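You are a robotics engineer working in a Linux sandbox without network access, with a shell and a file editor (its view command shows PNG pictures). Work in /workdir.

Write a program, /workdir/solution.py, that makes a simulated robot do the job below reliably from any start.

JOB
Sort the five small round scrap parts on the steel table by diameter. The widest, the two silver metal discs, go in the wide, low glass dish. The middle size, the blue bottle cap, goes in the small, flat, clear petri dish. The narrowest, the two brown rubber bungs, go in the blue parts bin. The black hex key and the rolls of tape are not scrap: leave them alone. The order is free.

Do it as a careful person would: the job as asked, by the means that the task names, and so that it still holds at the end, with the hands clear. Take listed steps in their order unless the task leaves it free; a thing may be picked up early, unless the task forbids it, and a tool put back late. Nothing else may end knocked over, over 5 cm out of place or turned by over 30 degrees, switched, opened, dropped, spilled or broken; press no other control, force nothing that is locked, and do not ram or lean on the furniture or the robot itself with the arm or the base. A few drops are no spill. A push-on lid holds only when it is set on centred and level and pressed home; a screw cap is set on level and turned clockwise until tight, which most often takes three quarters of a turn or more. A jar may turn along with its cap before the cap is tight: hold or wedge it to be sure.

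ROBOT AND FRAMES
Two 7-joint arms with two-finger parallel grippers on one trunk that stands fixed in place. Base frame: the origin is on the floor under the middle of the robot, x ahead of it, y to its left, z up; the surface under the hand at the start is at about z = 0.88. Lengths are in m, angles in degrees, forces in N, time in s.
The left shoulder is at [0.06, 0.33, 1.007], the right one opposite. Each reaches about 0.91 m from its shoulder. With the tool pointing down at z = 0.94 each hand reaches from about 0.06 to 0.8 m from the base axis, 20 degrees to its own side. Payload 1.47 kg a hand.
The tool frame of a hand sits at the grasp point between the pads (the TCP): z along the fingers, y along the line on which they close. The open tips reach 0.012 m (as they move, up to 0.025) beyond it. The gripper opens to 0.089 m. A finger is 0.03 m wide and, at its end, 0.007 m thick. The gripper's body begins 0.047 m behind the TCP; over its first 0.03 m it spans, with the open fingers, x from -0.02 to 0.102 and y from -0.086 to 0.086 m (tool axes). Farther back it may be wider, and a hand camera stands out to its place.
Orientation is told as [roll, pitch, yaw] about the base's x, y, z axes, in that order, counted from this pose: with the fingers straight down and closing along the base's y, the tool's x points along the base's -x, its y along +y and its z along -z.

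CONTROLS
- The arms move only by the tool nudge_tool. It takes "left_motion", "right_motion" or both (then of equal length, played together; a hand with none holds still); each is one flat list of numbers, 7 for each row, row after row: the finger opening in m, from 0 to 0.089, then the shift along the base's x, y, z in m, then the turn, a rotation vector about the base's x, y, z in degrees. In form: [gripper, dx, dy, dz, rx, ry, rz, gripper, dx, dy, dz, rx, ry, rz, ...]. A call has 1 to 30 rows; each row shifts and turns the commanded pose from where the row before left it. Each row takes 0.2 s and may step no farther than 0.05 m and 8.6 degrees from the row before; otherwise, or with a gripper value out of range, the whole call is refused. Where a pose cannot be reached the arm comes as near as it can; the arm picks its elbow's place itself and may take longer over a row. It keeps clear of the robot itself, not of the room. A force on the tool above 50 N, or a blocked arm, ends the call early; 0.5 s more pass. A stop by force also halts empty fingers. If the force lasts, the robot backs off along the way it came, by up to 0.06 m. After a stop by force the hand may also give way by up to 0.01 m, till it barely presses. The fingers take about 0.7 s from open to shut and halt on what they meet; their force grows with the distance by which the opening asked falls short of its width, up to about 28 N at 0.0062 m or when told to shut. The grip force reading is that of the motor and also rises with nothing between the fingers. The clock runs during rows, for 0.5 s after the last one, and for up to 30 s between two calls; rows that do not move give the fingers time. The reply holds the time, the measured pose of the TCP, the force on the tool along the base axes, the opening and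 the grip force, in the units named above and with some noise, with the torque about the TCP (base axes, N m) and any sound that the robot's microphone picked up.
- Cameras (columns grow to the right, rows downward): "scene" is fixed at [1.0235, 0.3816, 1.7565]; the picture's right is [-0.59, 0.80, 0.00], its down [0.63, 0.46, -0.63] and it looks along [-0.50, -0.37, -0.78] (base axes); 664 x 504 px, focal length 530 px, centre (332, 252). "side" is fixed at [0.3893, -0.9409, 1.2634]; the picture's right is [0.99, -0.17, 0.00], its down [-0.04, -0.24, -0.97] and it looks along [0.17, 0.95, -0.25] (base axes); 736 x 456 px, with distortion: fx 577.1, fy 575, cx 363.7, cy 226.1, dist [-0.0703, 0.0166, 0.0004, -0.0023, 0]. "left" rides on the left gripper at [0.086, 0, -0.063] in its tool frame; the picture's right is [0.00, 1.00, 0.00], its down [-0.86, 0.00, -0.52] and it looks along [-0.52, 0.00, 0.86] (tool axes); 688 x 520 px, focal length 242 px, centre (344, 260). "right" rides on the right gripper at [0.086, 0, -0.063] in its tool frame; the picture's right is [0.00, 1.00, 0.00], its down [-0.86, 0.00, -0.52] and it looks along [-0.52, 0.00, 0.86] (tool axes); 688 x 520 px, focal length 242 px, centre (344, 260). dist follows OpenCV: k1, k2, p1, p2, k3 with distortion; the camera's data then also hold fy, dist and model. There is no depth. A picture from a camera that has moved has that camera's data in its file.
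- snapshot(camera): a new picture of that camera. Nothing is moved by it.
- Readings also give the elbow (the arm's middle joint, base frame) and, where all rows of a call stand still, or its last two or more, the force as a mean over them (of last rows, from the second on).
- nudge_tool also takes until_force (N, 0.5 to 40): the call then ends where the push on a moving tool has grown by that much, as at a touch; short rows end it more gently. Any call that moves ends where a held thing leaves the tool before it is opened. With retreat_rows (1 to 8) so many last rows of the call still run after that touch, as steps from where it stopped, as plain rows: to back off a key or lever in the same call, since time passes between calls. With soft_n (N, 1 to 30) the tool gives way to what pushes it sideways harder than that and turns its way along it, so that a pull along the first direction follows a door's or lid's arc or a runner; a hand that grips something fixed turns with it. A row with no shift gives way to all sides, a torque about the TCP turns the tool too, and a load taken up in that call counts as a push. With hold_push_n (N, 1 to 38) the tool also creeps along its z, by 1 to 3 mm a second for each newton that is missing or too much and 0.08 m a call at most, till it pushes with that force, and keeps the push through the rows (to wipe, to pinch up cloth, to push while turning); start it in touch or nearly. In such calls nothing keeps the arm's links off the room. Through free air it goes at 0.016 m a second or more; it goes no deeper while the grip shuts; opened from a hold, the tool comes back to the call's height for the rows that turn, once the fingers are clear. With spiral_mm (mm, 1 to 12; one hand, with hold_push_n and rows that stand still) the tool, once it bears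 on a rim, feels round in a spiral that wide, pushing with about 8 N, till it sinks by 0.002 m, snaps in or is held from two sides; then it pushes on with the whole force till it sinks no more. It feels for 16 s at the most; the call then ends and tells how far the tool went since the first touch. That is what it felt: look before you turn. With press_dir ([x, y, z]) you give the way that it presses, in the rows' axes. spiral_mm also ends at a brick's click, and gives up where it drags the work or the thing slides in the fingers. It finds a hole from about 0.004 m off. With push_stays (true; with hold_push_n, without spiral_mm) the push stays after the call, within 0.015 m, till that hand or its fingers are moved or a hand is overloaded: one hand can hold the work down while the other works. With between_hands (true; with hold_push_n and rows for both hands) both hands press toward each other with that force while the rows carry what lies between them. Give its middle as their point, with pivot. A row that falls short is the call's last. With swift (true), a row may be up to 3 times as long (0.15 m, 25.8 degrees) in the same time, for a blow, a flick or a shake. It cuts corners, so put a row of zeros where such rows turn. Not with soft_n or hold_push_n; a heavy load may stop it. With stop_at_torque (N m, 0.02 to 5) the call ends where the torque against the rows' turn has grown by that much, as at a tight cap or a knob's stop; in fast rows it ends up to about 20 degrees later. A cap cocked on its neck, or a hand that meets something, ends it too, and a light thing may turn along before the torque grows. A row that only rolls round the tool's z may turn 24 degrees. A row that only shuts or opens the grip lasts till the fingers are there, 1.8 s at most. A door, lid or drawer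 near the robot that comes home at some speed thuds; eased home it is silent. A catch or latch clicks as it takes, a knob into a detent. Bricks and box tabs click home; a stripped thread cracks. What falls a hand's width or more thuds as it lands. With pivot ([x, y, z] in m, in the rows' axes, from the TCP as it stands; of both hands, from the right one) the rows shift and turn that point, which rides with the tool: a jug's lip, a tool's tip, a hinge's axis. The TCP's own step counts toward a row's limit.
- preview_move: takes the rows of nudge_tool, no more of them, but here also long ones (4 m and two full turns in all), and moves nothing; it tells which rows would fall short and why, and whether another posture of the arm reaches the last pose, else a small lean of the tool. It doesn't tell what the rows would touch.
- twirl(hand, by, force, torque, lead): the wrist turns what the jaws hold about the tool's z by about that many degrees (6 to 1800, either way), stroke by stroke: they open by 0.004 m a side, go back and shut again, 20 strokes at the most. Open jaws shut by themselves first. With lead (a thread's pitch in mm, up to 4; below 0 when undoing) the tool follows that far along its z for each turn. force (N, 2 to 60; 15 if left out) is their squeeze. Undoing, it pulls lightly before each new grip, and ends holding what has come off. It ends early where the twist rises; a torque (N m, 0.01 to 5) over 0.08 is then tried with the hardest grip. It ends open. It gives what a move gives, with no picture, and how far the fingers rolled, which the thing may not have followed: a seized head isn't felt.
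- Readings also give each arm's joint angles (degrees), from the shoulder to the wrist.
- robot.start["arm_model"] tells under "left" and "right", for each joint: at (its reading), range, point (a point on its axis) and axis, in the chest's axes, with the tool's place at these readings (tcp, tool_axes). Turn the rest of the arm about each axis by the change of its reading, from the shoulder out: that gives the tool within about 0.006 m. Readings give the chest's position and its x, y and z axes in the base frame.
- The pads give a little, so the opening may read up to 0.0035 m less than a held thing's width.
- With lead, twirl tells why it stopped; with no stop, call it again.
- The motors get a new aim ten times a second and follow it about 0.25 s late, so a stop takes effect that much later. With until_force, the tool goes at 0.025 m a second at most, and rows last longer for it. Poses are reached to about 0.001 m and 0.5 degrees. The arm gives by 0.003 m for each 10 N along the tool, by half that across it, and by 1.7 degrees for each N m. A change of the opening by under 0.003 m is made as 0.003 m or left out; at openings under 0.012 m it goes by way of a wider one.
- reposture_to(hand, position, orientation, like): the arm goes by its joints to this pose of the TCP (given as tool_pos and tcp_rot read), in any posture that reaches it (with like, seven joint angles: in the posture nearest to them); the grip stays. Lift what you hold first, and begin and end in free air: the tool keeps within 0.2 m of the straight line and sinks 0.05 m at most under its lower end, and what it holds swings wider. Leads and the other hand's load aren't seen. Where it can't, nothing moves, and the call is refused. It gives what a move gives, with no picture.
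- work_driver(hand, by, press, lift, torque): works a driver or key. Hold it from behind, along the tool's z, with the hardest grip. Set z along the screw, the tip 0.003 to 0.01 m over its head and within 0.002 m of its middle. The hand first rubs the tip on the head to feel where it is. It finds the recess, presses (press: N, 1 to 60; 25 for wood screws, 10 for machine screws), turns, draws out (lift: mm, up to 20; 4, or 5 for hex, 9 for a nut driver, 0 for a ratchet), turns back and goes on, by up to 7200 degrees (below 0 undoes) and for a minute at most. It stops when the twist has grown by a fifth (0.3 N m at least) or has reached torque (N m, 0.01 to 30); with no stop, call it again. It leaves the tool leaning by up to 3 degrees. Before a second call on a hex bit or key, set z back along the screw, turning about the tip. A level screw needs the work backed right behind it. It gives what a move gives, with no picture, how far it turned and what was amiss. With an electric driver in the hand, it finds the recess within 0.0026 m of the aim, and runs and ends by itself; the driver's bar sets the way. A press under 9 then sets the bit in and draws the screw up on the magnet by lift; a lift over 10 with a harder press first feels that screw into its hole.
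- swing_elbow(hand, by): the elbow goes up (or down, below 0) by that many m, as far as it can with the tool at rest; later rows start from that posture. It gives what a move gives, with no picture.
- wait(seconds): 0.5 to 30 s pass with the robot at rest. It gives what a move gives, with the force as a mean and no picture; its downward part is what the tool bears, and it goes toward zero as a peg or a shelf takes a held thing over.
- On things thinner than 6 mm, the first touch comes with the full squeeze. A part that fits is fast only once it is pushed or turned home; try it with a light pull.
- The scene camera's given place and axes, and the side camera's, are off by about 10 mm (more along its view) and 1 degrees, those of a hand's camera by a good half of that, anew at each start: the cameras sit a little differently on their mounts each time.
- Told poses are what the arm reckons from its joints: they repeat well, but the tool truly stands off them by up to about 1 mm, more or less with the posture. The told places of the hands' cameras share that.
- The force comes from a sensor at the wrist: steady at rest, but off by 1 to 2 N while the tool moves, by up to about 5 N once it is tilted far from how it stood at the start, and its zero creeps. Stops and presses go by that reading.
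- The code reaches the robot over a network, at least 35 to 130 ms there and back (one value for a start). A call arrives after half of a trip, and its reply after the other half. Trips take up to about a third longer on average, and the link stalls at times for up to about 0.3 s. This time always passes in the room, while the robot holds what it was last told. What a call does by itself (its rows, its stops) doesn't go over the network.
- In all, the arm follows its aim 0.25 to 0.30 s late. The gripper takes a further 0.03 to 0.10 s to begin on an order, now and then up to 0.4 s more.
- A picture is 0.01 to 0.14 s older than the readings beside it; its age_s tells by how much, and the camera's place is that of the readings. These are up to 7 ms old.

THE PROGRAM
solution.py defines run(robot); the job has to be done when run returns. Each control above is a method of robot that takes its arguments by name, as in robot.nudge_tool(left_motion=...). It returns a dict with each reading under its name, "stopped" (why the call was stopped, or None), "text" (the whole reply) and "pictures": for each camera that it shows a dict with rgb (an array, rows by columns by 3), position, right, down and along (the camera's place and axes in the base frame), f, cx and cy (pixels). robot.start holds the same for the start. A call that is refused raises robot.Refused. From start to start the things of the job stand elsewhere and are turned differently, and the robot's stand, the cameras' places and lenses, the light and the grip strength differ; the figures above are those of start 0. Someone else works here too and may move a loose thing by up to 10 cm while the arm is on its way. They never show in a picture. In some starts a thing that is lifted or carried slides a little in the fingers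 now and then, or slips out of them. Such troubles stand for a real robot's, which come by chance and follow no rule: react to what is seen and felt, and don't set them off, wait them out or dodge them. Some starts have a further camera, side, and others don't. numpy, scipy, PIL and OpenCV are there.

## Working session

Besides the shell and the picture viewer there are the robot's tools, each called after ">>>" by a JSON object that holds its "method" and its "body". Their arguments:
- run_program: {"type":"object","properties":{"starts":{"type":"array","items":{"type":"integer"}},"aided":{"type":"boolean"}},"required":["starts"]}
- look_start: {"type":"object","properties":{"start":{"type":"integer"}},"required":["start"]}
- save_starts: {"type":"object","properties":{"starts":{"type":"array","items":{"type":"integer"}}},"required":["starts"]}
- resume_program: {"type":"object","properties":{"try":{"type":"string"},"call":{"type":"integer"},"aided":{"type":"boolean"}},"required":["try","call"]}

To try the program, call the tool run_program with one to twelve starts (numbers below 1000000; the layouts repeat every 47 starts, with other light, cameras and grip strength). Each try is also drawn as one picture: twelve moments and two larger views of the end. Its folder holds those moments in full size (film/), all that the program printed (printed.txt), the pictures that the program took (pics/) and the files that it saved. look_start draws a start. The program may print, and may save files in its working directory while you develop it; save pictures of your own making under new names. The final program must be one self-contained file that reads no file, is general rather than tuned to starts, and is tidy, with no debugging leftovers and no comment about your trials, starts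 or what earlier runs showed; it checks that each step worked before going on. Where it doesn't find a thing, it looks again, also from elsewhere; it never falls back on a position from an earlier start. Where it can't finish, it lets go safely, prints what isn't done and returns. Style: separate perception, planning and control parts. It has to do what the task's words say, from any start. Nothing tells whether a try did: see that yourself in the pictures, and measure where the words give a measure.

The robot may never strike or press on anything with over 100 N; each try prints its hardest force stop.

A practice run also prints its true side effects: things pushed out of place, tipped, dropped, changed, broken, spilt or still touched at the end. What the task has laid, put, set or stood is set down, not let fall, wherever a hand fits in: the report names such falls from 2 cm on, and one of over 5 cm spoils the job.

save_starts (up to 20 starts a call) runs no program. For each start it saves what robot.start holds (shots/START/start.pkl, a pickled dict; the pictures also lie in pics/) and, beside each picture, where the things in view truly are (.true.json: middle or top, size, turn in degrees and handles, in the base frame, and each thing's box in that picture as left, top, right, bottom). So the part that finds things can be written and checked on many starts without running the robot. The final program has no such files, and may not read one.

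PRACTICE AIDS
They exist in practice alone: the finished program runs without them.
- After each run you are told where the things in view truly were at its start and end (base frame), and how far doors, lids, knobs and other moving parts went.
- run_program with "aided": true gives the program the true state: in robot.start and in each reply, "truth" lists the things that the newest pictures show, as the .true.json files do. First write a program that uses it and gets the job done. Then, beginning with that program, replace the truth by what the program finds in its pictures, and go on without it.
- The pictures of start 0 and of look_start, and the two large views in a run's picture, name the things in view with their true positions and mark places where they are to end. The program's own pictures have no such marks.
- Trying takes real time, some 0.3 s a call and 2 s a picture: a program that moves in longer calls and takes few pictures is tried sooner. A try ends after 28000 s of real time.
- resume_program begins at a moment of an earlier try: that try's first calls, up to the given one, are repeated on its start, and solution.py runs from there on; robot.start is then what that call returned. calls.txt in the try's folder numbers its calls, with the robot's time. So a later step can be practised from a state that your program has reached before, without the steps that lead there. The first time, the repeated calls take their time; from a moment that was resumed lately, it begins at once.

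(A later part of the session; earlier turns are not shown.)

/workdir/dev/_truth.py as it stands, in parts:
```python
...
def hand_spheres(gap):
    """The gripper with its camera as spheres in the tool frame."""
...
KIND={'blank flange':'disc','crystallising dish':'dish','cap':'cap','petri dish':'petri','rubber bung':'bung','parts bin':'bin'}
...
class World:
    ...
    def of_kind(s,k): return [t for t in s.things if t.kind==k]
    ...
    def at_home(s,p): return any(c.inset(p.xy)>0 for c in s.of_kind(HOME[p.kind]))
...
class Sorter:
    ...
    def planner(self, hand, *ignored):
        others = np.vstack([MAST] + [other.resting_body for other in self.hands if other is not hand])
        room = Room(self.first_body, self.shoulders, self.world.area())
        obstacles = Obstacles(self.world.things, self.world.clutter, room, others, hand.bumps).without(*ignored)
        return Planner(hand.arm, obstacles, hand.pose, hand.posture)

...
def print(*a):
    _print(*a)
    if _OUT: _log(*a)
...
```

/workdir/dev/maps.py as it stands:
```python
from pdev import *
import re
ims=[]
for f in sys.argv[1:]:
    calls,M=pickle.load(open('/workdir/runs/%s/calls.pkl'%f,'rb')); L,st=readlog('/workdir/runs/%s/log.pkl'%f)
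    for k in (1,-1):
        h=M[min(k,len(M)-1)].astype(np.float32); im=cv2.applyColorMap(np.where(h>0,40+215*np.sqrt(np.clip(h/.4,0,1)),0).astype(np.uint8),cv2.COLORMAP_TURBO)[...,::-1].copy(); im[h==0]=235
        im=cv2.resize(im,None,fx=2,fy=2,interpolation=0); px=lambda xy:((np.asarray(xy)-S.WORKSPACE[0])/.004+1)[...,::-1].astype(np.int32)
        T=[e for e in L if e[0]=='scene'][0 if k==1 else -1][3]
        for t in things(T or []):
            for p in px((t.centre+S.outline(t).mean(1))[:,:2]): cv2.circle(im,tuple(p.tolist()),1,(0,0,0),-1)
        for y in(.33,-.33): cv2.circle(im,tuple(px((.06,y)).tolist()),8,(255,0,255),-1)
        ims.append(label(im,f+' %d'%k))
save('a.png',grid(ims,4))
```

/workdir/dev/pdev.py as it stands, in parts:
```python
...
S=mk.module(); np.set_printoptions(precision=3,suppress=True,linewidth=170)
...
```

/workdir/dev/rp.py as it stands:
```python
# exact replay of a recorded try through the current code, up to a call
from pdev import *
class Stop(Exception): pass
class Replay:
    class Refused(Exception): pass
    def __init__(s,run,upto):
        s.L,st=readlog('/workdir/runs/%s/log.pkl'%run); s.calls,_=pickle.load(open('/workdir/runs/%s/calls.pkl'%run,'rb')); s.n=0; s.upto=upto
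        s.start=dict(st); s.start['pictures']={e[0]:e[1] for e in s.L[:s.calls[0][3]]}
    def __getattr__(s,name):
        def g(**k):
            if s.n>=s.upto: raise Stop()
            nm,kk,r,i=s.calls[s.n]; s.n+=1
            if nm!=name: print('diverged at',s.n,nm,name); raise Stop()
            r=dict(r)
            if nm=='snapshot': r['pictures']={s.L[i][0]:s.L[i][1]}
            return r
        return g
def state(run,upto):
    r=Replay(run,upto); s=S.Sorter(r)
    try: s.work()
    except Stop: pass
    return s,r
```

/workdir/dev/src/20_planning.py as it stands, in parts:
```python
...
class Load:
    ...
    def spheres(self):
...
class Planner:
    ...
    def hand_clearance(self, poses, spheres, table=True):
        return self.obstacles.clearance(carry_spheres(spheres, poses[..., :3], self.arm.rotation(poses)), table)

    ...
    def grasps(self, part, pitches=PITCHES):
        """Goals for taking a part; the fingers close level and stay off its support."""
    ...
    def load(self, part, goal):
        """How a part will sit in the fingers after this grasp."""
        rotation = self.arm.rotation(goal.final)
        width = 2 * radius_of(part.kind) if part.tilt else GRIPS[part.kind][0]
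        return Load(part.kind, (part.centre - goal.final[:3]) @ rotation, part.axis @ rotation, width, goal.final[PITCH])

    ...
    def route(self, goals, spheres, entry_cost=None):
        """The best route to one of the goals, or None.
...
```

View /workdir/runs/010_start21/film.png

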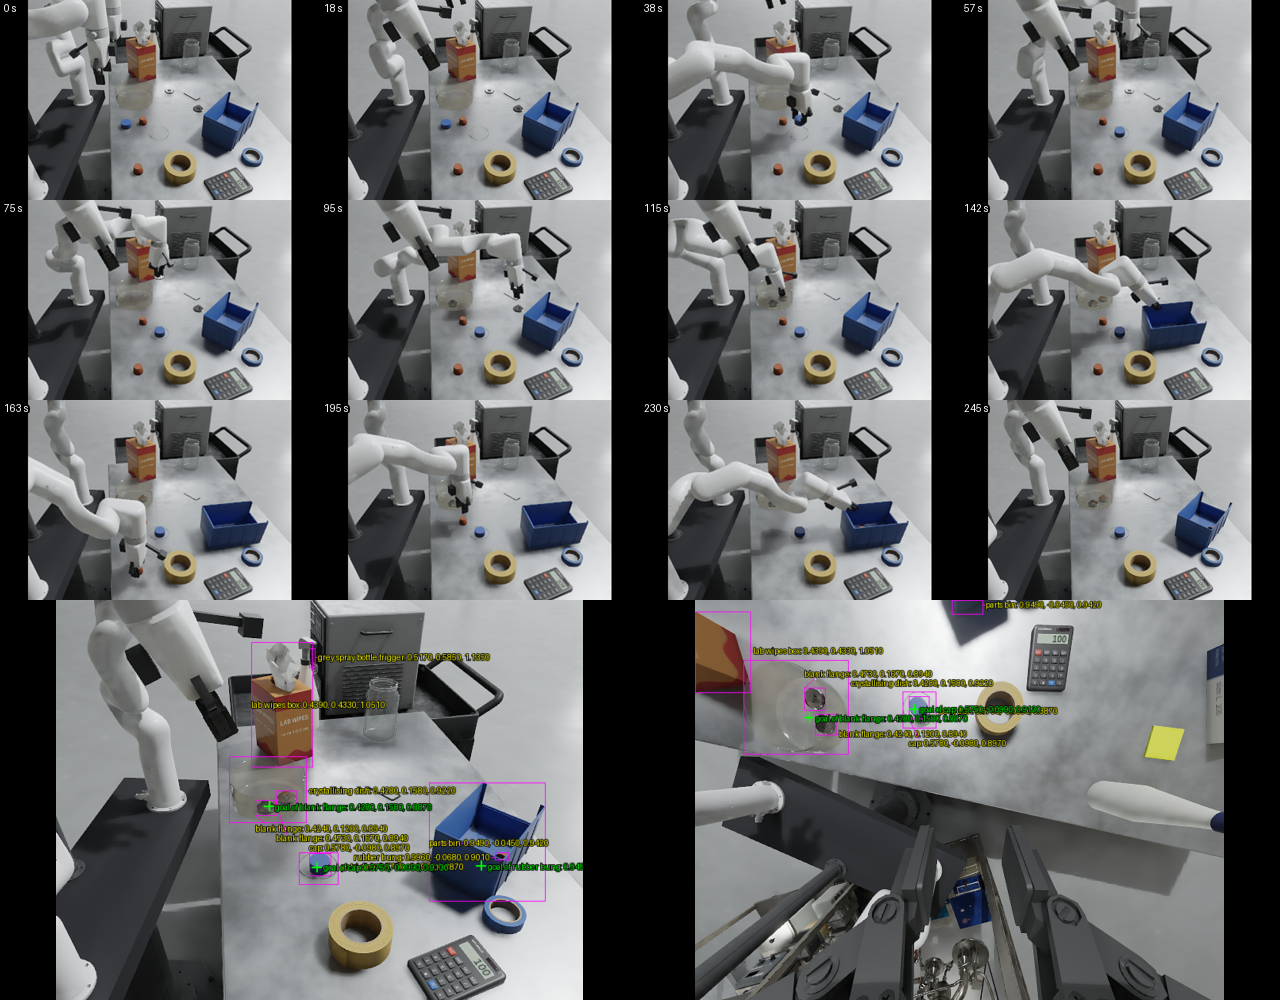

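```bash
cd /workdir/runs; cat 010_start24/printed.txt; grep -v "^  #" 010_start24/trace.txt | cut -c1-230 | sed -n 38,100p; cd ../dev; python maps.py 010_start17 010_start24
```

```text
Trouble: the right arm has no free way there.
Trouble: the right arm has no free way there.
Trouble: the right arm has no free way there.
Trouble: the right arm has no free way there.
Trouble: the right arm has no free way there.
Trouble: the right arm has no free way there.
Trouble: the right arm has no free way there.
Trouble: the right arm has no free way there.
Not done: a bung is not in the bin.
calls 160 t 294 cpu 104 take 12 slide_bin 2 look_closely 2 recover 8 swing 2
set_down left goal c0.2 d0 [0.439 0.175 0.919] [-33.  -3.   0.] 0.884 cpu 18
enter goal c0.2 d0 [0.439 0.175 0.919] [-33.  -3.   0.] cpu 18
  seen bung(0.546,-0.468) bung(0.617,0.003) *dish(0.456,0.146) bin(0.826,-0.057,338,0) petri(0.594,-0.187) cap(0.594,-0.186) *disc(0.454,0.107) *disc(0.440,0.176)
sort bung(0.546,-0.468) cpu 18
search  cpu 18
best_transfer bung(0.546,-0.468) bin(0.826,-0.057,338,0) cpu 18
  -> ('right', np.float64(8.5), 14, 0)
take right bung(0.546,-0.468) 0.0 cpu 20
  seen *bung(0.547,-0.468) bung(0.617,0.003) dish(0.456,0.146) bin(0.826,-0.057,338,0) petri(0.594,-0.187) cap(0.594,-0.186) disc(0.454,0.107) disc(0.440,0.176)
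enter goal c0.0 d0 [ 0.547 -0.468  0.915] [17.  0.  0.] cpu 21
search  cpu 21
swing  cpu 22
  seen bung(0.617,0.003) dish(0.456,0.146) *bin(0.826,-0.057,337,0) petri(0.594,-0.187) cap(0.594,-0.186) disc(0.454,0.107) disc(0.440,0.176)
set_down right goal c7.2 d6 [ 0.808 -0.058  0.93 ] [133.  -5. -29.] 0.884 cpu 22
enter goal c7.2 d6 [ 0.808 -0.058  0.93 ] [133.  -5. -29.] cpu 22
  seen bung(0.617,0.003) dish(0.456,0.146) *bin(0.827,-0.056,338,0) petri(0.594,-0.187) cap(0.594,-0.186) disc(0.454,0.107) disc(0.440,0.176) *bung(0.821,-0.038)
sort bung(0.617,0.003) cpu 22
search  cpu 22
best_transfer bung(0.617,0.003) bin(0.827,-0.056,338,0) cpu 22
  -> ('right', np.float64(10.3), 21, 0)
draw_bin_closer bin(0.827,-0.056,338,0) cpu 24
slide_bin right bin(0.827,-0.056,338,0) [-0.089  0.047] -0.141 cpu 27
  seen *bung(0.617,0.004) dish(0.456,0.146) bin(0.827,-0.056,338,0) petri(0.594,-0.187) cap(0.594,-0.186) disc(0.454,0.107) disc(0.440,0.176) *bung(0.820,-0.038)
look_closely [ 0.827 -0.056] right cpu 29
  seen *bung(0.617,0.004) *dish(0.456,0.145) *bin(0.827,-0.055,337,0) *petri(0.594,-0.187) *cap(0.595,-0.185) disc(0.454,0.107) *disc(0.440,0.176) *bung(0.820,-0.037)
  seen *bung(0.617,0.004) dish(0.456,0.145) bin(0.827,-0.055,337,0) petri(0.594,-0.187) cap(0.595,-0.185) disc(0.454,0.107) disc(0.440,0.176) *bung(0.821,-0.038)
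enter goal c0.7 d0 [ 0.745 -0.061  1.005] [46. 26.  0.] cpu 32
  seen *bung(0.618,0.004) *dish(0.456,0.146) *bin(0.737,-0.012,328,0) *petri(0.594,-0.187) *cap(0.596,-0.185) *disc(0.454,0.107) *disc(0.440,0.176) *bung(0.738,0.008)
sort bung(0.618,0.004) cpu 35
search  cpu 35
best_transfer bung(0.618,0.004) bin(0.737,-0.012,328,0) cpu 35
  -> ('right', np.float64(2.3), 0, 7)
take right bung(0.618,0.004) 0.123 cpu 37
Trouble: the right arm has no free way there.
recover cpu 39
  seen *bung(0.617,0.004) *dish(0.456,0.146) bin(0.737,-0.012,328,0) *petri(0.595,-0.186) *cap(0.596,-0.185) *disc(0.454,0.107) *disc(0.440,0.176) *bung(0.738,0.008)
survey cpu 40
  seen *bung(0.618,0.003) *dish(0.456,0.146) *bin(0.738,-0.011,328,0) *petri(0.595,-0.185) *cap(0.596,-0.185) *disc(0.454,0.107) *disc(0.440,0.176) *bung(0.738,0.008)
sort bung(0.618,0.003) cpu 43
search  cpu 43
best_transfer bung(0.618,0.003) bin(0.738,-0.011,328,0) cpu 43
  -> ('right', np.float64(3.3), 0, 5)
take right bung(0.618,0.003) 0.084 cpu 45
Trouble: the right arm has no free way there.
recover cpu 47
survey cpu 47
  seen *bung(0.618,0.003) *dish(0.457,0.146) *bin(0.738,-0.011,328,0) *petri(0.594,-0.185) *cap(0.596,-0.185) *disc(0.454,0.107) *disc(0.440,0.176) *bung(0.738,0.008)
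sort bung(0.618,0.003) cpu 50
search  cpu 50
best_transfer bung(0.618,0.003) bin(0.738,-0.011,328,0) cpu 50
  -> ('right', np.float64(3.4), 0, 5)
take right bung(0.618,0.003) 0.084 cpu 52
Trouble: the right arm has no free way there.
recover cpu 54
survey cpu 54
  seen *bung(0.618,0.003) *dish(0.457,0.146) *bin(0.738,-0.011,328,0) *petri(0.595,-0.186) *cap(0.596,-0.185) *disc(0.454,0.107) *disc(0.440,0.176) *bung(0.738,0.008)
sort bung(0.618,0.003) cpu 57
search  cpu 57
best_transfer bung(0.618,0.003) bin(0.738,-0.011,328,0) cpu 57
  -> ('right', np.float64(3.8), 0, 5)
take right bung(0.618,0.003) 0.084 cpu 59
Trouble: the right arm has no free way there.
recover cpu 61
```

View /workdir/view/a.png

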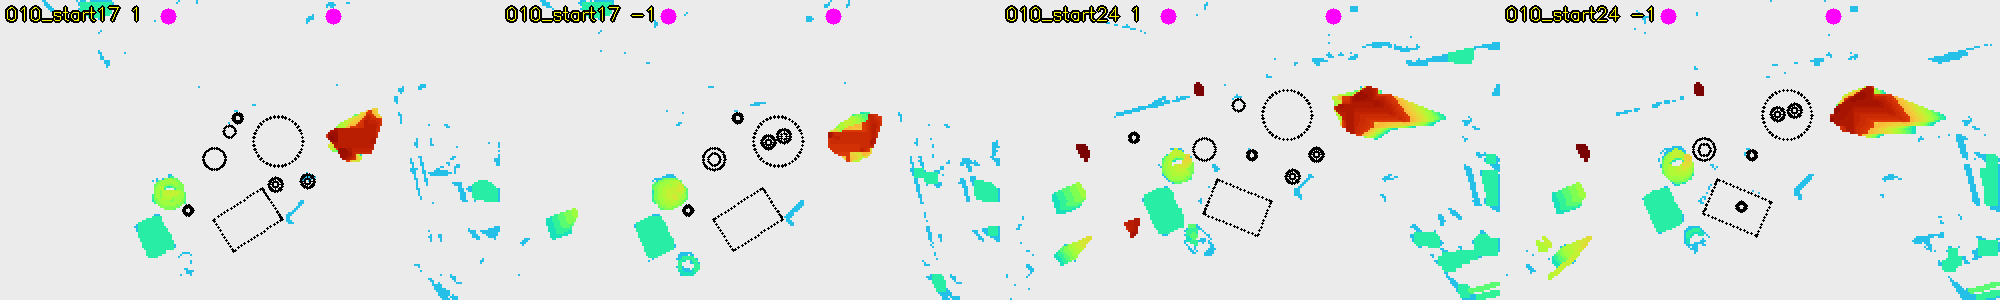

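View /workdir/runs/010_start17/film.png

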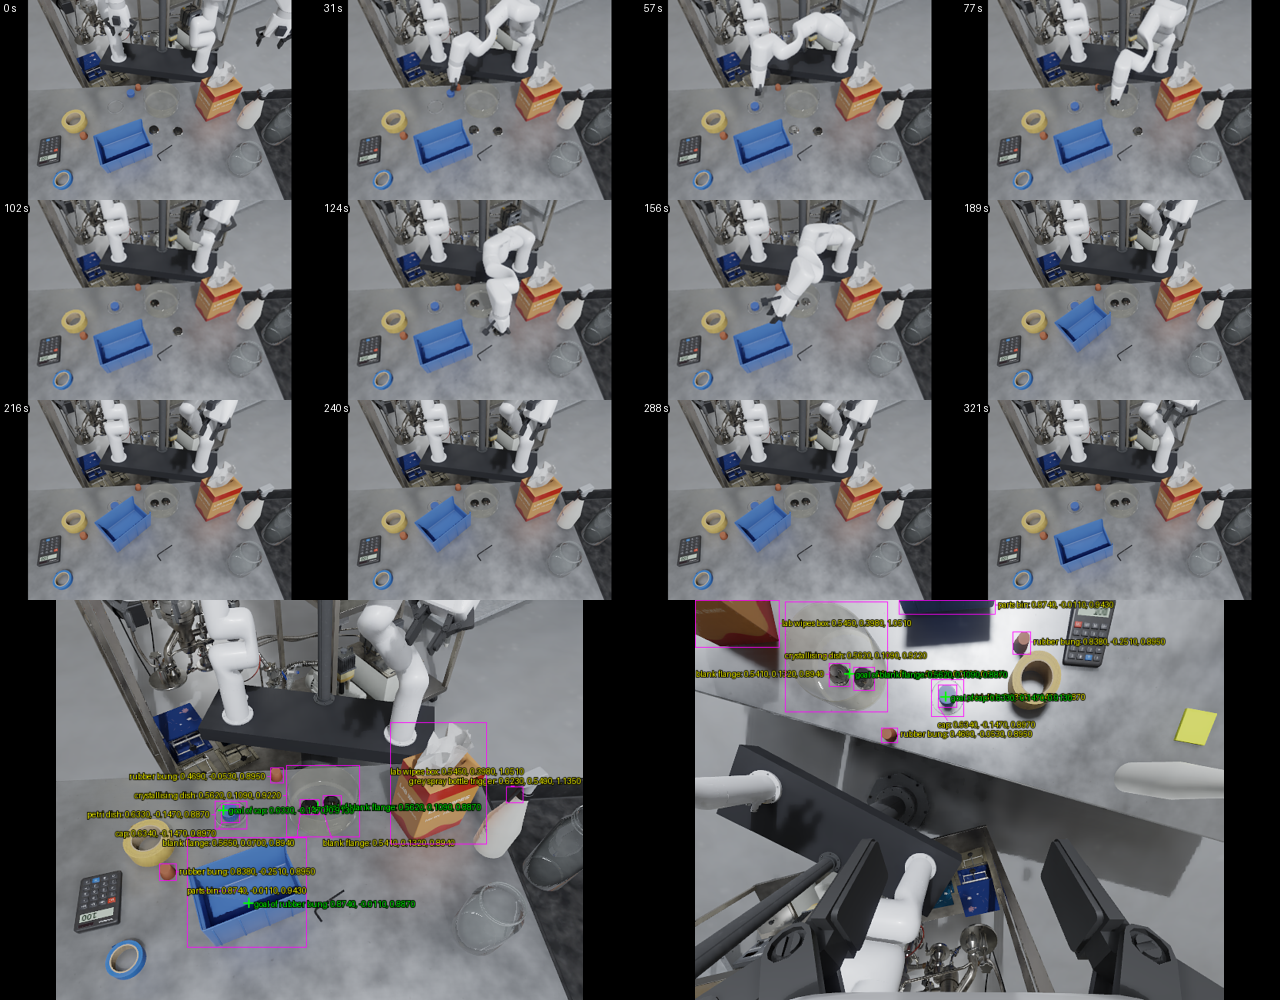

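```bash
cd /workdir/dev; cat pdev.py logs.py common.py | head -120; grep -n "^take right bung(0.618\|#1[01][0-9] " ../runs/010_start24/trace.txt | cut -c1-150 | head -30; grep -n "best_transfer bung\|#[6-9][0-9] snap" ../runs/010_start17/trace.txt | head -20
```

```text
from logs import *; import mk,sys,time
S=mk.module(); np.set_printoptions(precision=3,suppress=True,linewidth=170)
def things(T,all=False):
    out=[]
    for t in T:
        if t['name'] in KIND and t['foot_top_z'][0]<.89:
            k=KIND[t['name']]; x=S.Thing(k,np.array(t['centre'][:2]),np.radians(t['yaw']) if k=='bin' else 0.,floor=.884 if t['foot_top_z'][0]>.882 else .88)
            if t['tilt']>20 and k in S.HOME: x.tilt=min(S.REST_TILTS[k],key=lambda a:abs(a-np.radians(t['tilt']))); x.yaw=np.radians(t['yaw'])
            out.append(x)
    return out
class R0:
    def __init__(s,st): s.start=st
def body(st,r,T=()):
    B=[]
    for side in S.SIDES:
        h=S.Hand(R0(st),dict(r),side); B.append(h.body())
    for t in T or ():
        if t['name'] in KIND and t['foot_top_z'][0]>.89: B.append(np.array([[*t['centre'],t['size'][0]/2+.002]]))
    return np.vstack(B)
def white(rgb):
    p=rgb.reshape(-1,3)[::7].astype(float); m=p.mean(1); p=p[(m>60)&(p.max(1)<245)]
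    return np.median(p/p.mean(1,keepdims=True),axis=0)
def draw(im,cam,th,col=(0,255,0),k=1,o=(0,0),seen=None):
    e=(np.stack(cam.project(th.centre+S.outline(th,cam.eye).mean(1)),1)+.5-o)*k-.5
    for i,p in enumerate(e):
        if np.abs(p).max()<1e4: cv2.circle(im,tuple((p*16).astype(int).tolist()),16,col if seen is None or seen[i] else (255,0,0),-1,cv2.LINE_AA,4)
def crop(rgb,cam,th,size=260,others=(),seen=None):
    e=np.stack(cam.project(th.centre+S.outline(th,cam.eye).mean(1)),1); e=np.clip(e,-50,800); c=(e.max(0)+e.min(0))/2; h=np.ptp(e,axis=0).max()*.7+5; k=size/2/h; o=c-h
    im=cv2.warpAffine(rgb,np.array([[k,0,(.5-o[0])*k-.5],[0,k,(.5-o[1])*k-.5]],float),(size,size),flags=cv2.INTER_CUBIC)
    draw(im,cam,th,k=k,o=o,seen=seen)
    return im

def trace():
    f=S.World.choose
    def g(self,claims,*a):
        r=f(self,claims,*a)
        for c in sorted(claims,key=lambda c:(c.thing.kind,-c.belief)):
            if c.belief>-.1 or c in r or c.thing in self.tracks: print('  *' if any(c is x for x in r) else '   ',c.thing.kind,c.thing.xy,'y%.0f t%.0f'%(np.degrees(c.thing.yaw),np.degrees(c.thing.tilt)),'p%.2f b%.2f'%(c.prior,c.belief),*['%s %.2f/%.1f'%(s.camera.name[:2],s.match,s.weight) for s in c.sightings])
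        print(); return r
    S.World.choose=g
from common import *
KIND={'blank flange':'disc','crystallising dish':'dish','cap':'cap','petri dish':'petri','rubber bung':'bung','parts bin':'bin'}
def runs(): return sorted(glob.glob('/workdir/runs/00[678]_*/log.pkl'))
def readlog(f):
    log,start=pickle.load(open(f,'rb')); out=[]
    for e in log:
        _,c,q,r,t=e; q=dict(q); q['rgb']=cv2.imdecode(q.pop('png'),1); out.append((c,q,r,t))
    return out,start
if __name__=='__main__':
    import sys
    L,st=readlog(sys.argv[1]); a,b=int(sys.argv[2]),int(sys.argv[3])
    print([(i,e[0]) for i,e in enumerate(L)])
    save('a.png',grid([label(e[1]['rgb'],'%d %s'%(i,e[0])) for i,e in list(enumerate(L))[a:b]],3))
import pickle, json, glob, os, numpy as np, cv2
def load(s):
    d=pickle.load(open(f'/workdir/shots/{s}/start.pkl','rb'))
    return d
def truth(s):
    out={}
    for f in sorted(glob.glob(f'/workdir/shots/{s}/pics/*.true.json')):
        for t in json.load(open(f))['things']:
            out[(t['name'],tuple(t['centre']))]=t
    return list(out.values())
def starts(): return sorted(int(x) for x in os.listdir('/workdir/shots'))
def save(name,rgb): cv2.imwrite('/workdir/view/'+name, cv2.cvtColor(np.ascontiguousarray(rgb),cv2.COLOR_RGB2BGR))
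def grid(ims,cols):
    h=max(i.shape[0] for i in ims); w=max(i.shape[1] for i in ims)
    rows=(len(ims)+cols-1)//cols
    out=np.zeros((rows*h,cols*w,3),np.uint8)
    for k,i in enumerate(ims):
        if i.ndim==2: i=np.dstack([i]*3)
        out[(k//cols)*h:(k//cols)*h+i.shape[0],(k%cols)*w:(k%cols)*w+i.shape[1]]=i
    return out
def label(im,t,p=(5,20),s=.6):
    im=np.ascontiguousarray(im).copy()
    cv2.putText(im,t,p,cv2.FONT_HERSHEY_SIMPLEX,s,(0,0,0),3); cv2.putText(im,t,p,cv2.FONT_HERSHEY_SIMPLEX,s,(255,255,0),1); return im
def proj(p,X):
    d=np.asarray(X,float)-p['position']; z=d@p['along']; x=(d@p['right'])/z; y=(d@p['down'])/z
    if 'dist' in p:
        k1,k2,p1,p2,k3=p['dist']; r2=x*x+y*y; s=1+k1*r2+k2*r2*r2+k3*r2**3
        x,y=x*s+2*p1*x*y+p2*(r2+2*x*x),y*s+p1*(r2+2*y*y)+2*p2*x*y
    return np.stack([p['cx']+p['f']*x,p['cy']+p.get('fy',p['f'])*y],-1)
def rect(p,o,ex,ey,xr,yr,res,g=0.02):
    xs=np.arange(xr[0],xr[1],res); ys=np.arange(yr[0],yr[1],res)
    X=np.asarray(o)+xs[None,:,None]*np.asarray(ex)+ys[:,None,None]*np.asarray(ey)
    uv=(proj(p,X)-.5).astype(np.float32); im=cv2.remap(p['rgb'],uv[...,0],uv[...,1],cv2.INTER_CUBIC)
    if g:
        o2=im.copy()
        for x in np.arange(np.ceil(xr[0]/g),xr[1]/g)*g: u=int(round((x-xr[0])/res)); cv2.line(o2,(u,0),(u,im.shape[0]),(0,255,0),1)
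        for y in np.arange(np.ceil(yr[0]/g),yr[1]/g)*g: v=int(round((y-yr[0])/res)); cv2.line(o2,(0,v),(im.shape[1],v),(0,255,0),1)
        im=cv2.addWeighted(im,.7,o2,.3,0)
        for x in np.arange(np.ceil(xr[0]/g),xr[1]/g)*g: im=label(im,'%d'%round(x*100),(int((x-xr[0])/res)-6,12),.4)
        for y in np.arange(np.ceil(yr[0]/g),yr[1]/g)*g: im=label(im,'%d'%round(y*100),(0,int((y-yr[0])/res)+4),.4)
    return im
164:  #100 snap right pic 24
165:  #101 snap left pic 25
166:  #102 snap side pic 26
172:take right bung(0.618,0.004) 0.123 cpu 37
175:  #103 snap right pic 27
178:  #104 nudge r n2 g0.040 t203 [0.6467, -0.017, 1.1152] [-23, 53, 91, 69, -51, 78, -8] gap 0.04 F [0.6, 0.0, -0.1]  
179:  #105 nudge r n13 g0.040 t207 [0.5088, -0.292, 1.4095] [-72, 31, 128, 57, -42, 102, 6] gap 0.04 F [0.0, -0.1, -0.2]  
180:  #106 snap scene pic 28
181:  #107 snap right pic 29
182:  #108 snap left pic 30
183:  #109 snap side pic 31
189:take right bung(0.618,0.003) 0.084 cpu 45
193:  #110 snap scene pic 32
194:  #111 snap right pic 33
195:  #112 snap left pic 34
196:  #113 snap side pic 35
202:take right bung(0.618,0.003) 0.084 cpu 52
206:  #114 snap scene pic 36
207:  #115 snap right pic 37
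208:  #116 snap left pic 38
209:  #117 snap side pic 39
215:take right bung(0.618,0.003) 0.084 cpu 59
219:  #118 snap scene pic 40
220:  #119 snap right pic 41
228:take right bung(0.618,0.003) 0.084 cpu 66
241:take right bung(0.618,0.003) 0.084 cpu 74
254:take right bung(0.618,0.003) 0.084 cpu 81
267:take right bung(0.618,0.003) 0.084 cpu 88
109:  #63 snap left pic 21
119:  #70 snap left pic 22
128:  #76 snap left pic 23
132:best_transfer bung(0.838,-0.250) bin(0.873,-0.012,213,0) cpu 31
139:  #80 snap left pic 24
143:  #82 snap left pic 25
146:  #84 snap left pic 26
155:  #91 snap scene pic 27
156:  #92 snap right pic 28
157:  #93 snap left pic 29
158:  #94 snap side pic 30
162:best_transfer bung(0.838,-0.251) bin(0.758,-0.044,235,0) cpu 40
168:  #97 snap right pic 31
172:  #98 snap right pic 32
184:best_transfer bung(0.838,-0.251) bin(0.759,-0.044,235,0) cpu 46
205:best_transfer bung(0.838,-0.251) bin(0.759,-0.044,235,0) cpu 52
225:best_transfer bung(0.838,-0.250) bin(0.759,-0.044,235,0) cpu 59
246:best_transfer bung(0.838,-0.250) bin(0.759,-0.044,235,0) cpu 65
266:best_transfer bung(0.838,-0.250) bin(0.759,-0.044,235,0) cpu 71
286:best_transfer bung(0.838,-0.251) bin(0.759,-0.044,234,0) cpu 77
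```

```bash
cd /workdir/dev; cat > t10.py <<'E'
from rp import *
s,r=state('010_start24',109)
w=s.world; h=s.hands[1]; b=[t for t in w.of_kind('bung') if not w.at_home(t)][0]
P=s.planner(h,b); G=P.grasps(b)
for g in G[:8]: print('%.1f'%g.cost,g.final,g.hover,np.degrees(g.posture).round())
print(np.degrees(h.posture).round(),h.pose)
sp=h.spheres(G[0].gap)
P0=s.planner(h)
print('hover clearance',P0.hand_clearance(np.array([g.hover for g in G[:8]]),sp), P0.hand_clearance(np.array([g.hover for g in G[:8]]),S.hand_spheres(G[0].gap)))
ec=S.partial(P.approach_cost,spheres=S.hand_spheres(G[0].gap))
print(P0.route(G,sp,ec))
H=w.clutter.heights; idx=np.argwhere(H>.3); c=w.clutter.cells[H>.3]; m=(c[:,1]<0)&(c[:,1]>-.4); print(c[m],H[H>.3][m])
i,j=idx[m][len(idx[m])//2]
for k,v in w.clutter.votes.items(): print(k,v[i,j])
H[(w.clutter.cells[...,1]<0)&(H>.3)]=0; C=w.clutter
C.distances=(S.ndimage.distance_transform_edt(H[...,None]<=np.arange(C.LEVELS)*C.CELL)-.5).astype(np.float32)*C.CELL
print(s.planner(h).route(G,sp,ec))
E
python t10.py
```

```text
Trouble: the right arm has no free way there.
Trouble: the right arm has no free way there.
1.1 [ 0.617  0.004  0.917 -1.084  0.084  0.   ] [ 0.614  0.006  0.987 -1.088  0.084  0.   ] [ 69.  59. -80.  62.  55.  92.  39.]
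1.5 [ 0.616  0.004  0.917 -0.904  0.13   0.   ] [ 0.609  0.007  1.007 -0.914  0.13   0.   ] [ 64.  41. -51.  67.  26.  79.  40.]
3.4 [ 0.618  0.003  0.915 -1.08  -0.     0.   ] [ 0.618  0.003  1.045 -1.08  -0.     0.   ] [ 52.  57. -73.  37.  57. 107.  46.]
[-72.  31. 128.  57. -42. 102.   6.] [ 0.509 -0.292  1.409  0.301  0.616 -0.002]
hover clearance [0.02  0.021 0.027] [0.02  0.021 0.029]
None
[[ 0.328 -0.216]
 [ 0.328 -0.208]
 [ 0.336 -0.224]
 [ 0.336 -0.216]
 [ 0.336 -0.208]
 [ 0.336 -0.2  ]
 [ 0.344 -0.224]
 [ 0.344 -0.216]
 [ 0.344 -0.208]
 [ 0.344 -0.2  ]
 [ 0.344 -0.192]
 [ 0.352 -0.224]
 [ 0.352 -0.216]
 [ 0.352 -0.208]
 [ 0.352 -0.2  ]
 [ 0.352 -0.192]
 [ 0.36  -0.224]
 [ 0.36  -0.216]
 [ 0.36  -0.208]
 [ 0.36  -0.2  ]
 [ 0.36  -0.192]
 [ 0.368 -0.224]
 [ 0.368 -0.216]
 [ 0.368 -0.208]
 [ 0.368 -0.2  ]
 [ 0.368 -0.192]
 [ 0.376 -0.216]
 [ 0.376 -0.208]
 [ 0.376 -0.2  ]
 [ 0.376 -0.192]] [0.472 0.472 0.472 0.472 0.472 0.46  0.472 0.472 0.472 0.46  0.46  0.472 0.472 0.472 0.472 0.46  0.472 0.472 0.472 0.472 0.472 0.472 0.472 0.472 0.472 0.472 0.46  0.46
 0.46  0.46 ]
('scene', np.float64(4.0), np.float64(7.0), np.float64(17.0)) [-1 -1 -1 -1 -1 -1 -1 -1 -1 -1 -1 -1 -1 -1 -1 -1 -1 -1 -1 -1  0  0  0  0  0  0  0  0  0  0 -1]
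('right', np.float64(2.0), np.float64(-2.0), np.float64(14.0)) [-1 -1 -1 -1 -1 -1 -1 -1 -1 -1 -1 -1 -1 -1 -1 -1 -1 -1 -1 -1 -1 -1 -1 -1 -1 -1  0  1  1  1  0]
('left', np.float64(2.0), np.float64(1.0), np.float64(13.0)) [-1 -1 -1  0  0  0 -1 -1 -1 -1 -1 -1 -1 -1 -1 -1 -1 -1 -1 -1 -1 -1 -1 -1  0  0  0  0  0  0  1]
('side', np.float64(2.0), np.float64(-10.0), np.float64(14.0)) [-1 -1 -1 -1 -1 -1 -1 -1 -1 -1 -1  0  0  0  0  0 -1  1  1  1  1  1  1  1  1  1  1  1  1 -1 -1]
('right', np.float64(5.0), np.float64(-3.0), np.float64(14.0)) [-1 -1 -1 -1 -1 -1 -1 -1 -1 -1 -1 -1 -1 -1 -1 -1 -1 -1 -1 -1 -1 -1  0  0  0  0  0  0  0  0  1]
('left', np.float64(5.0), np.float64(3.0), np.float64(14.0)) [-1 -1 -1 -1 -1 -1 -1 -1 -1 -1 -1 -1 -1 -1 -1 -1 -1 -1  0  0  0  0  0  0  0  0  0  0  0  0 -1]
('side', np.float64(2.0), np.float64(-9.0), np.float64(14.0)) [-1 -1 -1 -1 -1 -1 -1 -1 -1 -1 -1 -1  0  0  0 -1 -1  1  1  1  1  1  1  1  1  1  1  1  0 -1 -1]
('right', np.float64(7.0), np.float64(0.0), np.float64(11.0)) [0 0 0 0 0 0 0 0 0 0 0 0 0 0 0 0 0 0 0 0 0 0 0 0 0 0 0 0 0 0 0]
('left', np.float64(5.0), np.float64(3.0), np.float64(15.0)) [-1 -1 -1 -1 -1 -1 -1 -1 -1 -1 -1 -1 -1 -1 -1 -1 -1 -1 -1 -1 -1 -1  0  0  0  0  0  0  0  0 -1]
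('right', np.float64(5.0), np.float64(-3.0), np.float64(15.0)) [0 0 0 0 0 0 0 0 0 0 0 0 0 0 0 0 0 0 0 0 0 0 0 0 0 0 0 0 0 0 0]
Route(goal=Goal(final=array([ 0.618,  0.003,  0.915, -1.08 , -0.   ,  0.   ]), hover=array([ 0.618,  0.003,  1.045, -1.08 , -0.   ,  0.   ]), gap=0.059, cost=np.float64(3.4077431300958403), drop=np.float64(0.0), posture=array([ 0.907,  0.998, -1.282,  0.646,  1.   ,  1.864,  0.802]), entry_cost=np.float64(3.1528289743091915)), cost=np.float64(2.8615013976157826), before=array([[ 0.509, -0.292,  1.409,  0.301,  0.616, -0.002],
       [ 0.618,  0.003,  1.045, -1.08 , -0.   ,  0.   ]]), swing=(), after=())
```

```bash
cd /workdir/dev; cat > t11.py <<'E'
from rp import *
s,r=state('010_start17',76)
w=s.world; b=[t for t in w.of_kind('bung') if t.xy[0]>.8][0]
T=r.L[0][3]
for t in T: print(t['name'],t['centre'],t['size'])
C=w.clutter; i,j=((b.xy-C.origin[:2])/C.CELL).round().astype(int)
np.set_printoptions(linewidth=250); print((C.heights[i-18:i+6,j-18:j+6]*1000).astype(int))
for slack in (0,.004,.008,.012,.02):
    d=C.distances; C.distances=d+slack
    for h in s.hands:
        G=s.planner(h,b).grasps(b); print(slack,h.side,[('%.1f'%g.cost,np.degrees(g.final[3:]).round()) for g in G[:3]])
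    C.distances=d
E
python t11.py
```

```text
Trouble: the disc isn't where it was.
blank flange [0.721, 0.227, 0.89] [0.055, 0.055, 0.02]
crystallising dish [0.562, 0.109, 0.922] [0.2, 0.2, 0.085]
blank flange [0.735, 0.099, 0.89] [0.055, 0.055, 0.02]
cap [0.523, -0.085, 0.893] [0.047, 0.047, 0.026]
petri dish [0.632, -0.146, 0.887] [0.088, 0.088, 0.014]
rubber bung [0.469, -0.053, 0.895] [0.039, 0.039, 0.031]
parts bin [0.875, -0.013, 0.942] [0.15, 0.235, 0.125]
rubber bung [0.838, -0.251, 0.895] [0.039, 0.039, 0.031]Traceback (most recent call last):
  File "/workdir/dev/t11.py", line 5, in <module>
    for t in T: print(t['name'],t['centre'],t['size'])
                                            ~^^^^^^^^
KeyError: 'size'
```

```bash
cd /workdir/dev; sed -i "s/print(t\['name'\],t\['centre'\],t\['size'\])/print(t['name'],t.get('centre'),t.get('size'))/" t11.py; python t11.py; sed -n 1,80p stub.py
```

```text
Trouble: the disc isn't where it was.
blank flange [0.721, 0.227, 0.89] [0.055, 0.055, 0.02]
crystallising dish [0.562, 0.109, 0.922] [0.2, 0.2, 0.085]
blank flange [0.735, 0.099, 0.89] [0.055, 0.055, 0.02]
cap [0.523, -0.085, 0.893] [0.047, 0.047, 0.026]
petri dish [0.632, -0.146, 0.887] [0.088, 0.088, 0.014]
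rubber bung [0.469, -0.053, 0.895] [0.039, 0.039, 0.031]
parts bin [0.875, -0.013, 0.942] [0.15, 0.235, 0.125]
rubber bung [0.838, -0.251, 0.895] [0.039, 0.039, 0.031]
grey spray bottle trigger [0.623, 0.549, 1.135] None
grey spray bottle [0.607, 0.573, 1.035] [0.101, 0.086, 0.309]
lab wipes box [0.545, 0.398, 1.051] [0.173, 0.12, 0.343]
[[ 0  0  0  0  0  0  0  0  6  6  0  0  0  0  0  0  0  0  0  0  0  0  0  0]
 [ 0  0  0  0  0  0  0  0  6 28 40 40  0  0  0  0  0  0  0  0  0  0  0  0]
 [ 0  6  6  0  0  0 52 52 64 64 52 52 40  0  0  0  0  0  0  0  0  0  0  0]
 [ 6  6  6 40 52 64 64 64 64 64 64 64 52 52  0  0  0  0  0  0  0  0  0  0]
 [ 0  0 52 52 64 64 64 64 64 64 64 64 64 52 52  0  0  0  0  0  0  0  0  0]
 [ 0 40 52 64 64 64 64 52 52 52 52 64 64 52 52 52  0  0  0  0  0  0  0  0]
 [ 0 40 64 64 76 76 40 28  0 28 40 40 52 64 64 52  0  0  0  0  0  0  0  0]
 [ 0 52 64 64 76 76 16  0 88 88 88 28 52 64 64 52  0  0  0  0  0  0  0  0]
 [ 0 52 64 64 52 76 88 88 88 88 88 88 76 76 64 52 52  0  0  0  0  0  0  0]
 [ 0 52 52 52 52 76 88 88 88 88 88 88 88 76 64 64 52  0  0  0  0  0  0  0]
 [16 52 64 64 76 76 88 88 88 88 88 88 88 64 64 64 52  0  0  0  0  0  0  0]
 [16 52 64 64 76 76 88 88 76 76 76 64 64 64 64 64 52  0  0  0  0  0  0  0]
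 [16 52 64 64 64 76 76 76 76 76 52 64 64 64 64 52 52  0  0  0  0  0  0  0]
 [16 40 52 64 64 76 76 64 64 52 52 64 64 64 64 52 28  0  0  0  0  0  0  0]
 [ 0  0 52 52 64 64 64 64 64 64 64 64 64 64 52 52  0  0  0  0  0  0  0  0]
 [ 0  0  0 52 52 64 64 64 64 64 64 64 52 52 40  0  0  0  0  0  0  0  0  0]
 [ 0  0  0  0 40 52 52 52 52 52 52 52 52 40 16  0  0  0  0  0  0  0  0  0]
 [ 0  0  0  0  0  0 52 52 52 52 52 40  0  0  0  0  0  0  0  0  0  0  0  0]
 [ 0  0  0  0  0  0  0  0  0  0  0  0  0  0  0  0  0  0  0  0  0  0  0  0]
 [ 0  0  0  0  0  0  0  0  0  0  0  0  0  0  0  0  0  0  0  0  0  0  0  0]
 [ 0  6  6  6  0  0  0  0  0  0  0  0  0  0  0  0  0  0  0  0  0  0  0  0]
 [24 24 24 24 24  0  0  0  0  0  0  0  0  0  0  0  0  0  0  0  0  0  0  0]
 [24 24 24 24 24  0  0  0  0  0  0  0  0  0  0  0  0  0  0  0  0  0  0  0]
 [24 24 24 24 24  0  0  0  0  0  0  0  0  0  0  0  0  0  0  0  0  0  0  0]]
0 left []
0 right [('1.5', array([26., 23.,  0.])), ('2.7', array([23., 27.,  0.])), ('2.8', array([33., 27.,  0.]))]
0.004 left []
0.004 right [('0.8', array([25., 24.,  0.])), ('1.6', array([37., 26.,  0.])), ('1.9', array([21., 28.,  0.]))]
0.008 left []
0.008 right [('0.7', array([20., 24.,  0.])), ('0.8', array([30., 26.,  0.])), ('1.2', array([16., 20.,  0.]))]
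0.012 left []
0.012 right [('0.6', array([15., 23.,  0.])), ('0.8', array([22., 26.,  0.])), ('0.9', array([33., 27.,  0.]))]
0.02 left []
0.02 right [('0.6', array([ 1., 22.,  0.])), ('0.6', array([12., 23.,  0.])), ('0.7', array([-9., 22.,  0.]))]

def ramp(value, low, high): return np.clip((value - low) / (high - low), 0, 1)
KIND={'blank flange':'disc','crystallising dish':'dish','cap':'cap','petri dish':'petri','rubber bung':'bung','parts bin':'bin'}
TRUTH=[]
class TrueClutter:
    def __init__(s,truth):
        cap=[t for t in truth if t['name']=='cap'][0]; y=cap['yaw']; R=rotation_z(np.radians(y))[:2,:2]; o=np.array(cap['centre'][:2])
        s.box=Thing('bin',o+R@[-.327,.357],np.radians(y-11)); s.cyl=[(o+R@[.345,.004],.062,.05),(o+R@[-.41,.52],.06,.31)]; s.o,s.R=o,R
    def distance(s,P):
        d=box_distance(s.box.local(P),(0,0,0),(.08,.07,.35))
        for c,r,h in s.cyl:
            d=np.minimum(d,box_distance(np.c_[np.linalg.norm(P[:,:2]-c,axis=1),P[:,2]-.88],(0,0),(r,h)))
        return d
Clutter=None
class World:
    def __init__(s,p): s.things=[]; s.clutter=None; s.held=[]; s.spots=[]
    def observe(s,pictures,body,held):
        s.held=held; out=[]
        if s.clutter is None: s.clutter=TrueClutter(TRUTH)
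        for t in TRUTH:
            if t['name'] not in KIND: continue
            k=KIND[t['name']]; xy=np.array(t['centre'][:2])
            if not .85<t['centre'][2]-t['size'][2]/2<.9: continue
            c=sorted([x for x in s.of_kind(k) if x not in out],key=lambda x:np.linalg.norm(x.xy-xy))
            if c and np.linalg.norm(c[0].xy-xy)<.02: x=c[0]
            elif s.missing([k]): x=Thing(k,xy); s.things.append(x)
            else:
                others=[np.array(u['centre'][:2]) for u in TRUTH if u['name']==t['name'] and u is not t]
                c=[x for x in c if all(np.linalg.norm(x.xy-o)>.02 for o in others)]
                if not c: continue
                x=c[0]; print('   MOVED',k,x.xy,xy)
            x.xy=xy; x.yaw=np.radians(t['yaw']) if k=='bin' else 0.; out.append(x)
            if t['tilt']>20 and k in HOME: print('   TILTED',t); x.tilt=min(REST_TILTS[k],key=lambda a:abs(a-np.radians(t['tilt']))); x.yaw=np.radians(t['yaw'])
        if not s.spots: s.spots=[t.xy.copy() for t in s.things]
        return out
    def of_kind(s,k): return [t for t in s.things if t.kind==k]
    def missing(s,kinds): return [k for k in kinds if len(s.of_kind(k))+s.held.count(k)<COUNT[k]]
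    def places_to_search(s,kinds): return s.spots
    def middle(s): return np.array([*np.mean(s.spots,0),TABLE])
    def area(s): return (np.array(s.spots)[:,None]+.02*np.array([(1,0),(0,1),(-1,0),(0,-1)])).reshape(-1,2)
    def forget(s,t): s.things.remove(t)
    dismiss=forget
    def expect(s,t): s.things.append(t); s.held=[]
    def at_home(s,p): return any(c.inset(p.xy)>0 for c in s.of_kind(HOME[p.kind]))
    def expect_moved(s,box,shift,turn):
        for t in s.things:
            if t is not box and box.inset(t.xy)>0: t.xy=box.xy+shift+rotation_z(turn)[:2,:2]@(t.xy-box.xy)
        box.xy=box.xy+shift; box.yaw+=turn
```

```bash
cd /workdir/runs; grep -n -B12 -A8 "didn't take" 010_start23/trace.txt | cut -c1-260; cat > /workdir/dev/t12.py <<'E'
from pdev import *
for f in sorted(glob.glob('/workdir/runs/0*/log.pkl')):
    log,_=pickle.load(open(f,'rb')); last={}
    for e in log:
        for t in e[4] or []:
            if t['name'] in ('parts bin','crystallising dish','petri dish') or t['name'] not in KIND:
                c=np.array(t.get('centre') or t.get('top'))
                if t['name'] in last and np.linalg.norm(c-last[t['name']])>.006: print(f.split('/')[-2],t['name'],last[t['name']],c)
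                last[t['name']]=c
E
cd /workdir/dev; python t12.py
```

```text
909-  #550 snap right pic 184
910-  seen *petri(0.493,-0.251) *dish(0.491,0.110) bin(0.868,-0.051,215,0) *cap(0.492,-0.249) disc(0.493,0.147) disc(0.499,0.075) bung(0.863,-0.009)
911-look_closely [ 0.66  -0.536] cpu 168
912-  #551 nudge r n8 g0.089 t1202 [0.6446, -0.4527, 1.0277] [141, -24, -132, 89, -49, 77, 97] gap 0.0888 F [1.2, -0.6, 0.7]  
913-  #552 snap right pic 185
914-  seen petri(0.493,-0.251) dish(0.491,0.110) bin(0.868,-0.051,215,0) cap(0.492,-0.249) disc(0.493,0.147) disc(0.499,0.075) bung(0.863,-0.009)
915-look_closely [0.44  0.344] cpu 168
916-  #553 nudge r n16 g0.089 t1207 [0.5079, -0.2916, 1.3494] [138, 19, -153, 81, 28, 85, -30] gap 0.0888 F [0.0, -0.6, -1.0]  
917-  #554 nudge l n15 g0.047 t1212 [0.3954, 0.243, 1.2345] [84, 63, -143, 87, 44, 127, 28] gap 0.0473 F [-0.3, 0.5, -0.9]  
918-  #555 nudge l n1 g0.047 t1212 [0.3932, 0.2397, 1.2358] [85, 64, -144, 87, 44, 126, 27] gap 0.0473 F [-0.4, 0.1, -1.0]  
919-swing  cpu 170
920-  #556 repos l n0 g0.000 t1214 [0.3935, 0.2387, 1.2358] [103, 51, -136, 89, 30, 115, 42] gap 0.0473 F [-0.2, 0.4, -0.6]  
921:Trouble: the left arm didn't take its new posture.
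922-recover cpu 170
923-  #557 snap left pic 186
924-  seen petri(0.493,-0.251) *dish(0.491,0.110) *bin(0.868,-0.051,215,0) cap(0.492,-0.249) *disc(0.493,0.147) *disc(0.499,0.076) *bung(0.863,-0.009)
925-survey cpu 170
926-  #558 nudge l n15 g0.047 t1218 [0.4492, 0.2965, 1.3501] [123, 13, -142, 64, 26, 111, -41] gap 0.0473 F [0.0, 0.7, -1.1]  
927-  #559 snap scene pic 187
928-  #560 snap right pic 188
929-  #561 snap left pic 189Traceback (most recent call last):
  File "/workdir/dev/t12.py", line 3, in <module>
    log,_=pickle.load(open(f,'rb')); last={}
    ^^^^^
ValueError: too many values to unpack (expected 2)
```

```bash
cd /workdir/dev; sed -i "s#runs/0\*/log#runs/0[01][06789]*/log#" t12.py; python t12.py
```

```text
006_start0 parts bin [0.833 0.044 0.942] [0.787 0.062 0.943]
006_start0 parts bin [0.787 0.062 0.942] [0.832 0.045 0.942]
006_start6 parts bin [ 0.891 -0.03   0.942] [0.744 0.113 0.943]
006_start6 hex key [0.778 0.184 0.882] [0.692 0.241 0.882]
006_start6 parts bin [0.744 0.113 0.942] [ 0.89  -0.031  0.942]
008_start11 parts bin [ 0.825 -0.073  0.942] [ 0.741 -0.044  0.943]
008_start11 parts bin [ 0.741 -0.044  0.942] [ 0.825 -0.077  0.942]
008_start12 parts bin [ 0.878 -0.102  0.942] [ 0.767 -0.014  0.943]
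008_start12 parts bin [ 0.767 -0.014  0.942] [ 0.878 -0.103  0.942]
008_start3 parts bin [ 0.811 -0.078  0.943] [ 0.759 -0.102  0.943]
008_start3 parts bin [ 0.759 -0.102  0.942] [ 0.811 -0.078  0.942]
008_start4 parts bin [0.835 0.025 0.942] [ 0.723 -0.02   0.943]
008_start4 parts bin [ 0.723 -0.02   0.942] [0.837 0.024 0.942]
008_start7 parts bin [0.851 0.026 0.942] [ 0.762 -0.017  0.943]
008_start7 parts bin [ 0.762 -0.017  0.942] [0.851 0.024 0.942]
008_start8 parts bin [0.875 0.013 0.942] [0.748 0.046 0.943]
008_start8 parts bin [0.749 0.046 0.942] [0.872 0.016 0.942]
009_start19 parts bin [ 0.805 -0.17   0.943] [ 0.73  -0.178  0.943]
009_start4 parts bin [0.835 0.025 0.942] [0.734 0.057 0.943]
009_start4 parts bin [0.734 0.057 0.942] [0.832 0.021 0.942]
010_start17 parts bin [ 0.875 -0.013  0.942] [ 0.759 -0.045  0.942]
010_start17 parts bin [ 0.759 -0.045  0.942] [ 0.874 -0.011  0.943]
010_start19 parts bin [ 0.805 -0.17   0.943] [ 0.78  -0.182  0.943]
010_start19 parts bin [ 0.78  -0.182  0.942] [ 0.805 -0.175  0.942]
010_start21 parts bin [ 0.89  -0.051  0.942] [ 0.813 -0.089  0.942]
010_start21 parts bin [ 0.813 -0.089  0.942] [ 0.836 -0.087  0.942]
010_start21 parts bin [ 0.836 -0.087  0.942] [ 0.853 -0.085  0.942]
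010_start21 parts bin [ 0.854 -0.085  0.942] [ 0.89  -0.082  0.942]
010_start21 parts bin [ 0.89  -0.082  0.942] [ 0.949 -0.045  0.942]
010_start22 parts bin [0.928 0.144 0.942] [0.763 0.188 0.942]
010_start22 parts bin [0.763 0.188 0.942] [0.927 0.141 0.942]
010_start24 parts bin [ 0.827 -0.054  0.943] [ 0.738 -0.01   0.943]
010_start24 parts bin [ 0.738 -0.01   0.943] [ 0.827 -0.055  0.942]
```

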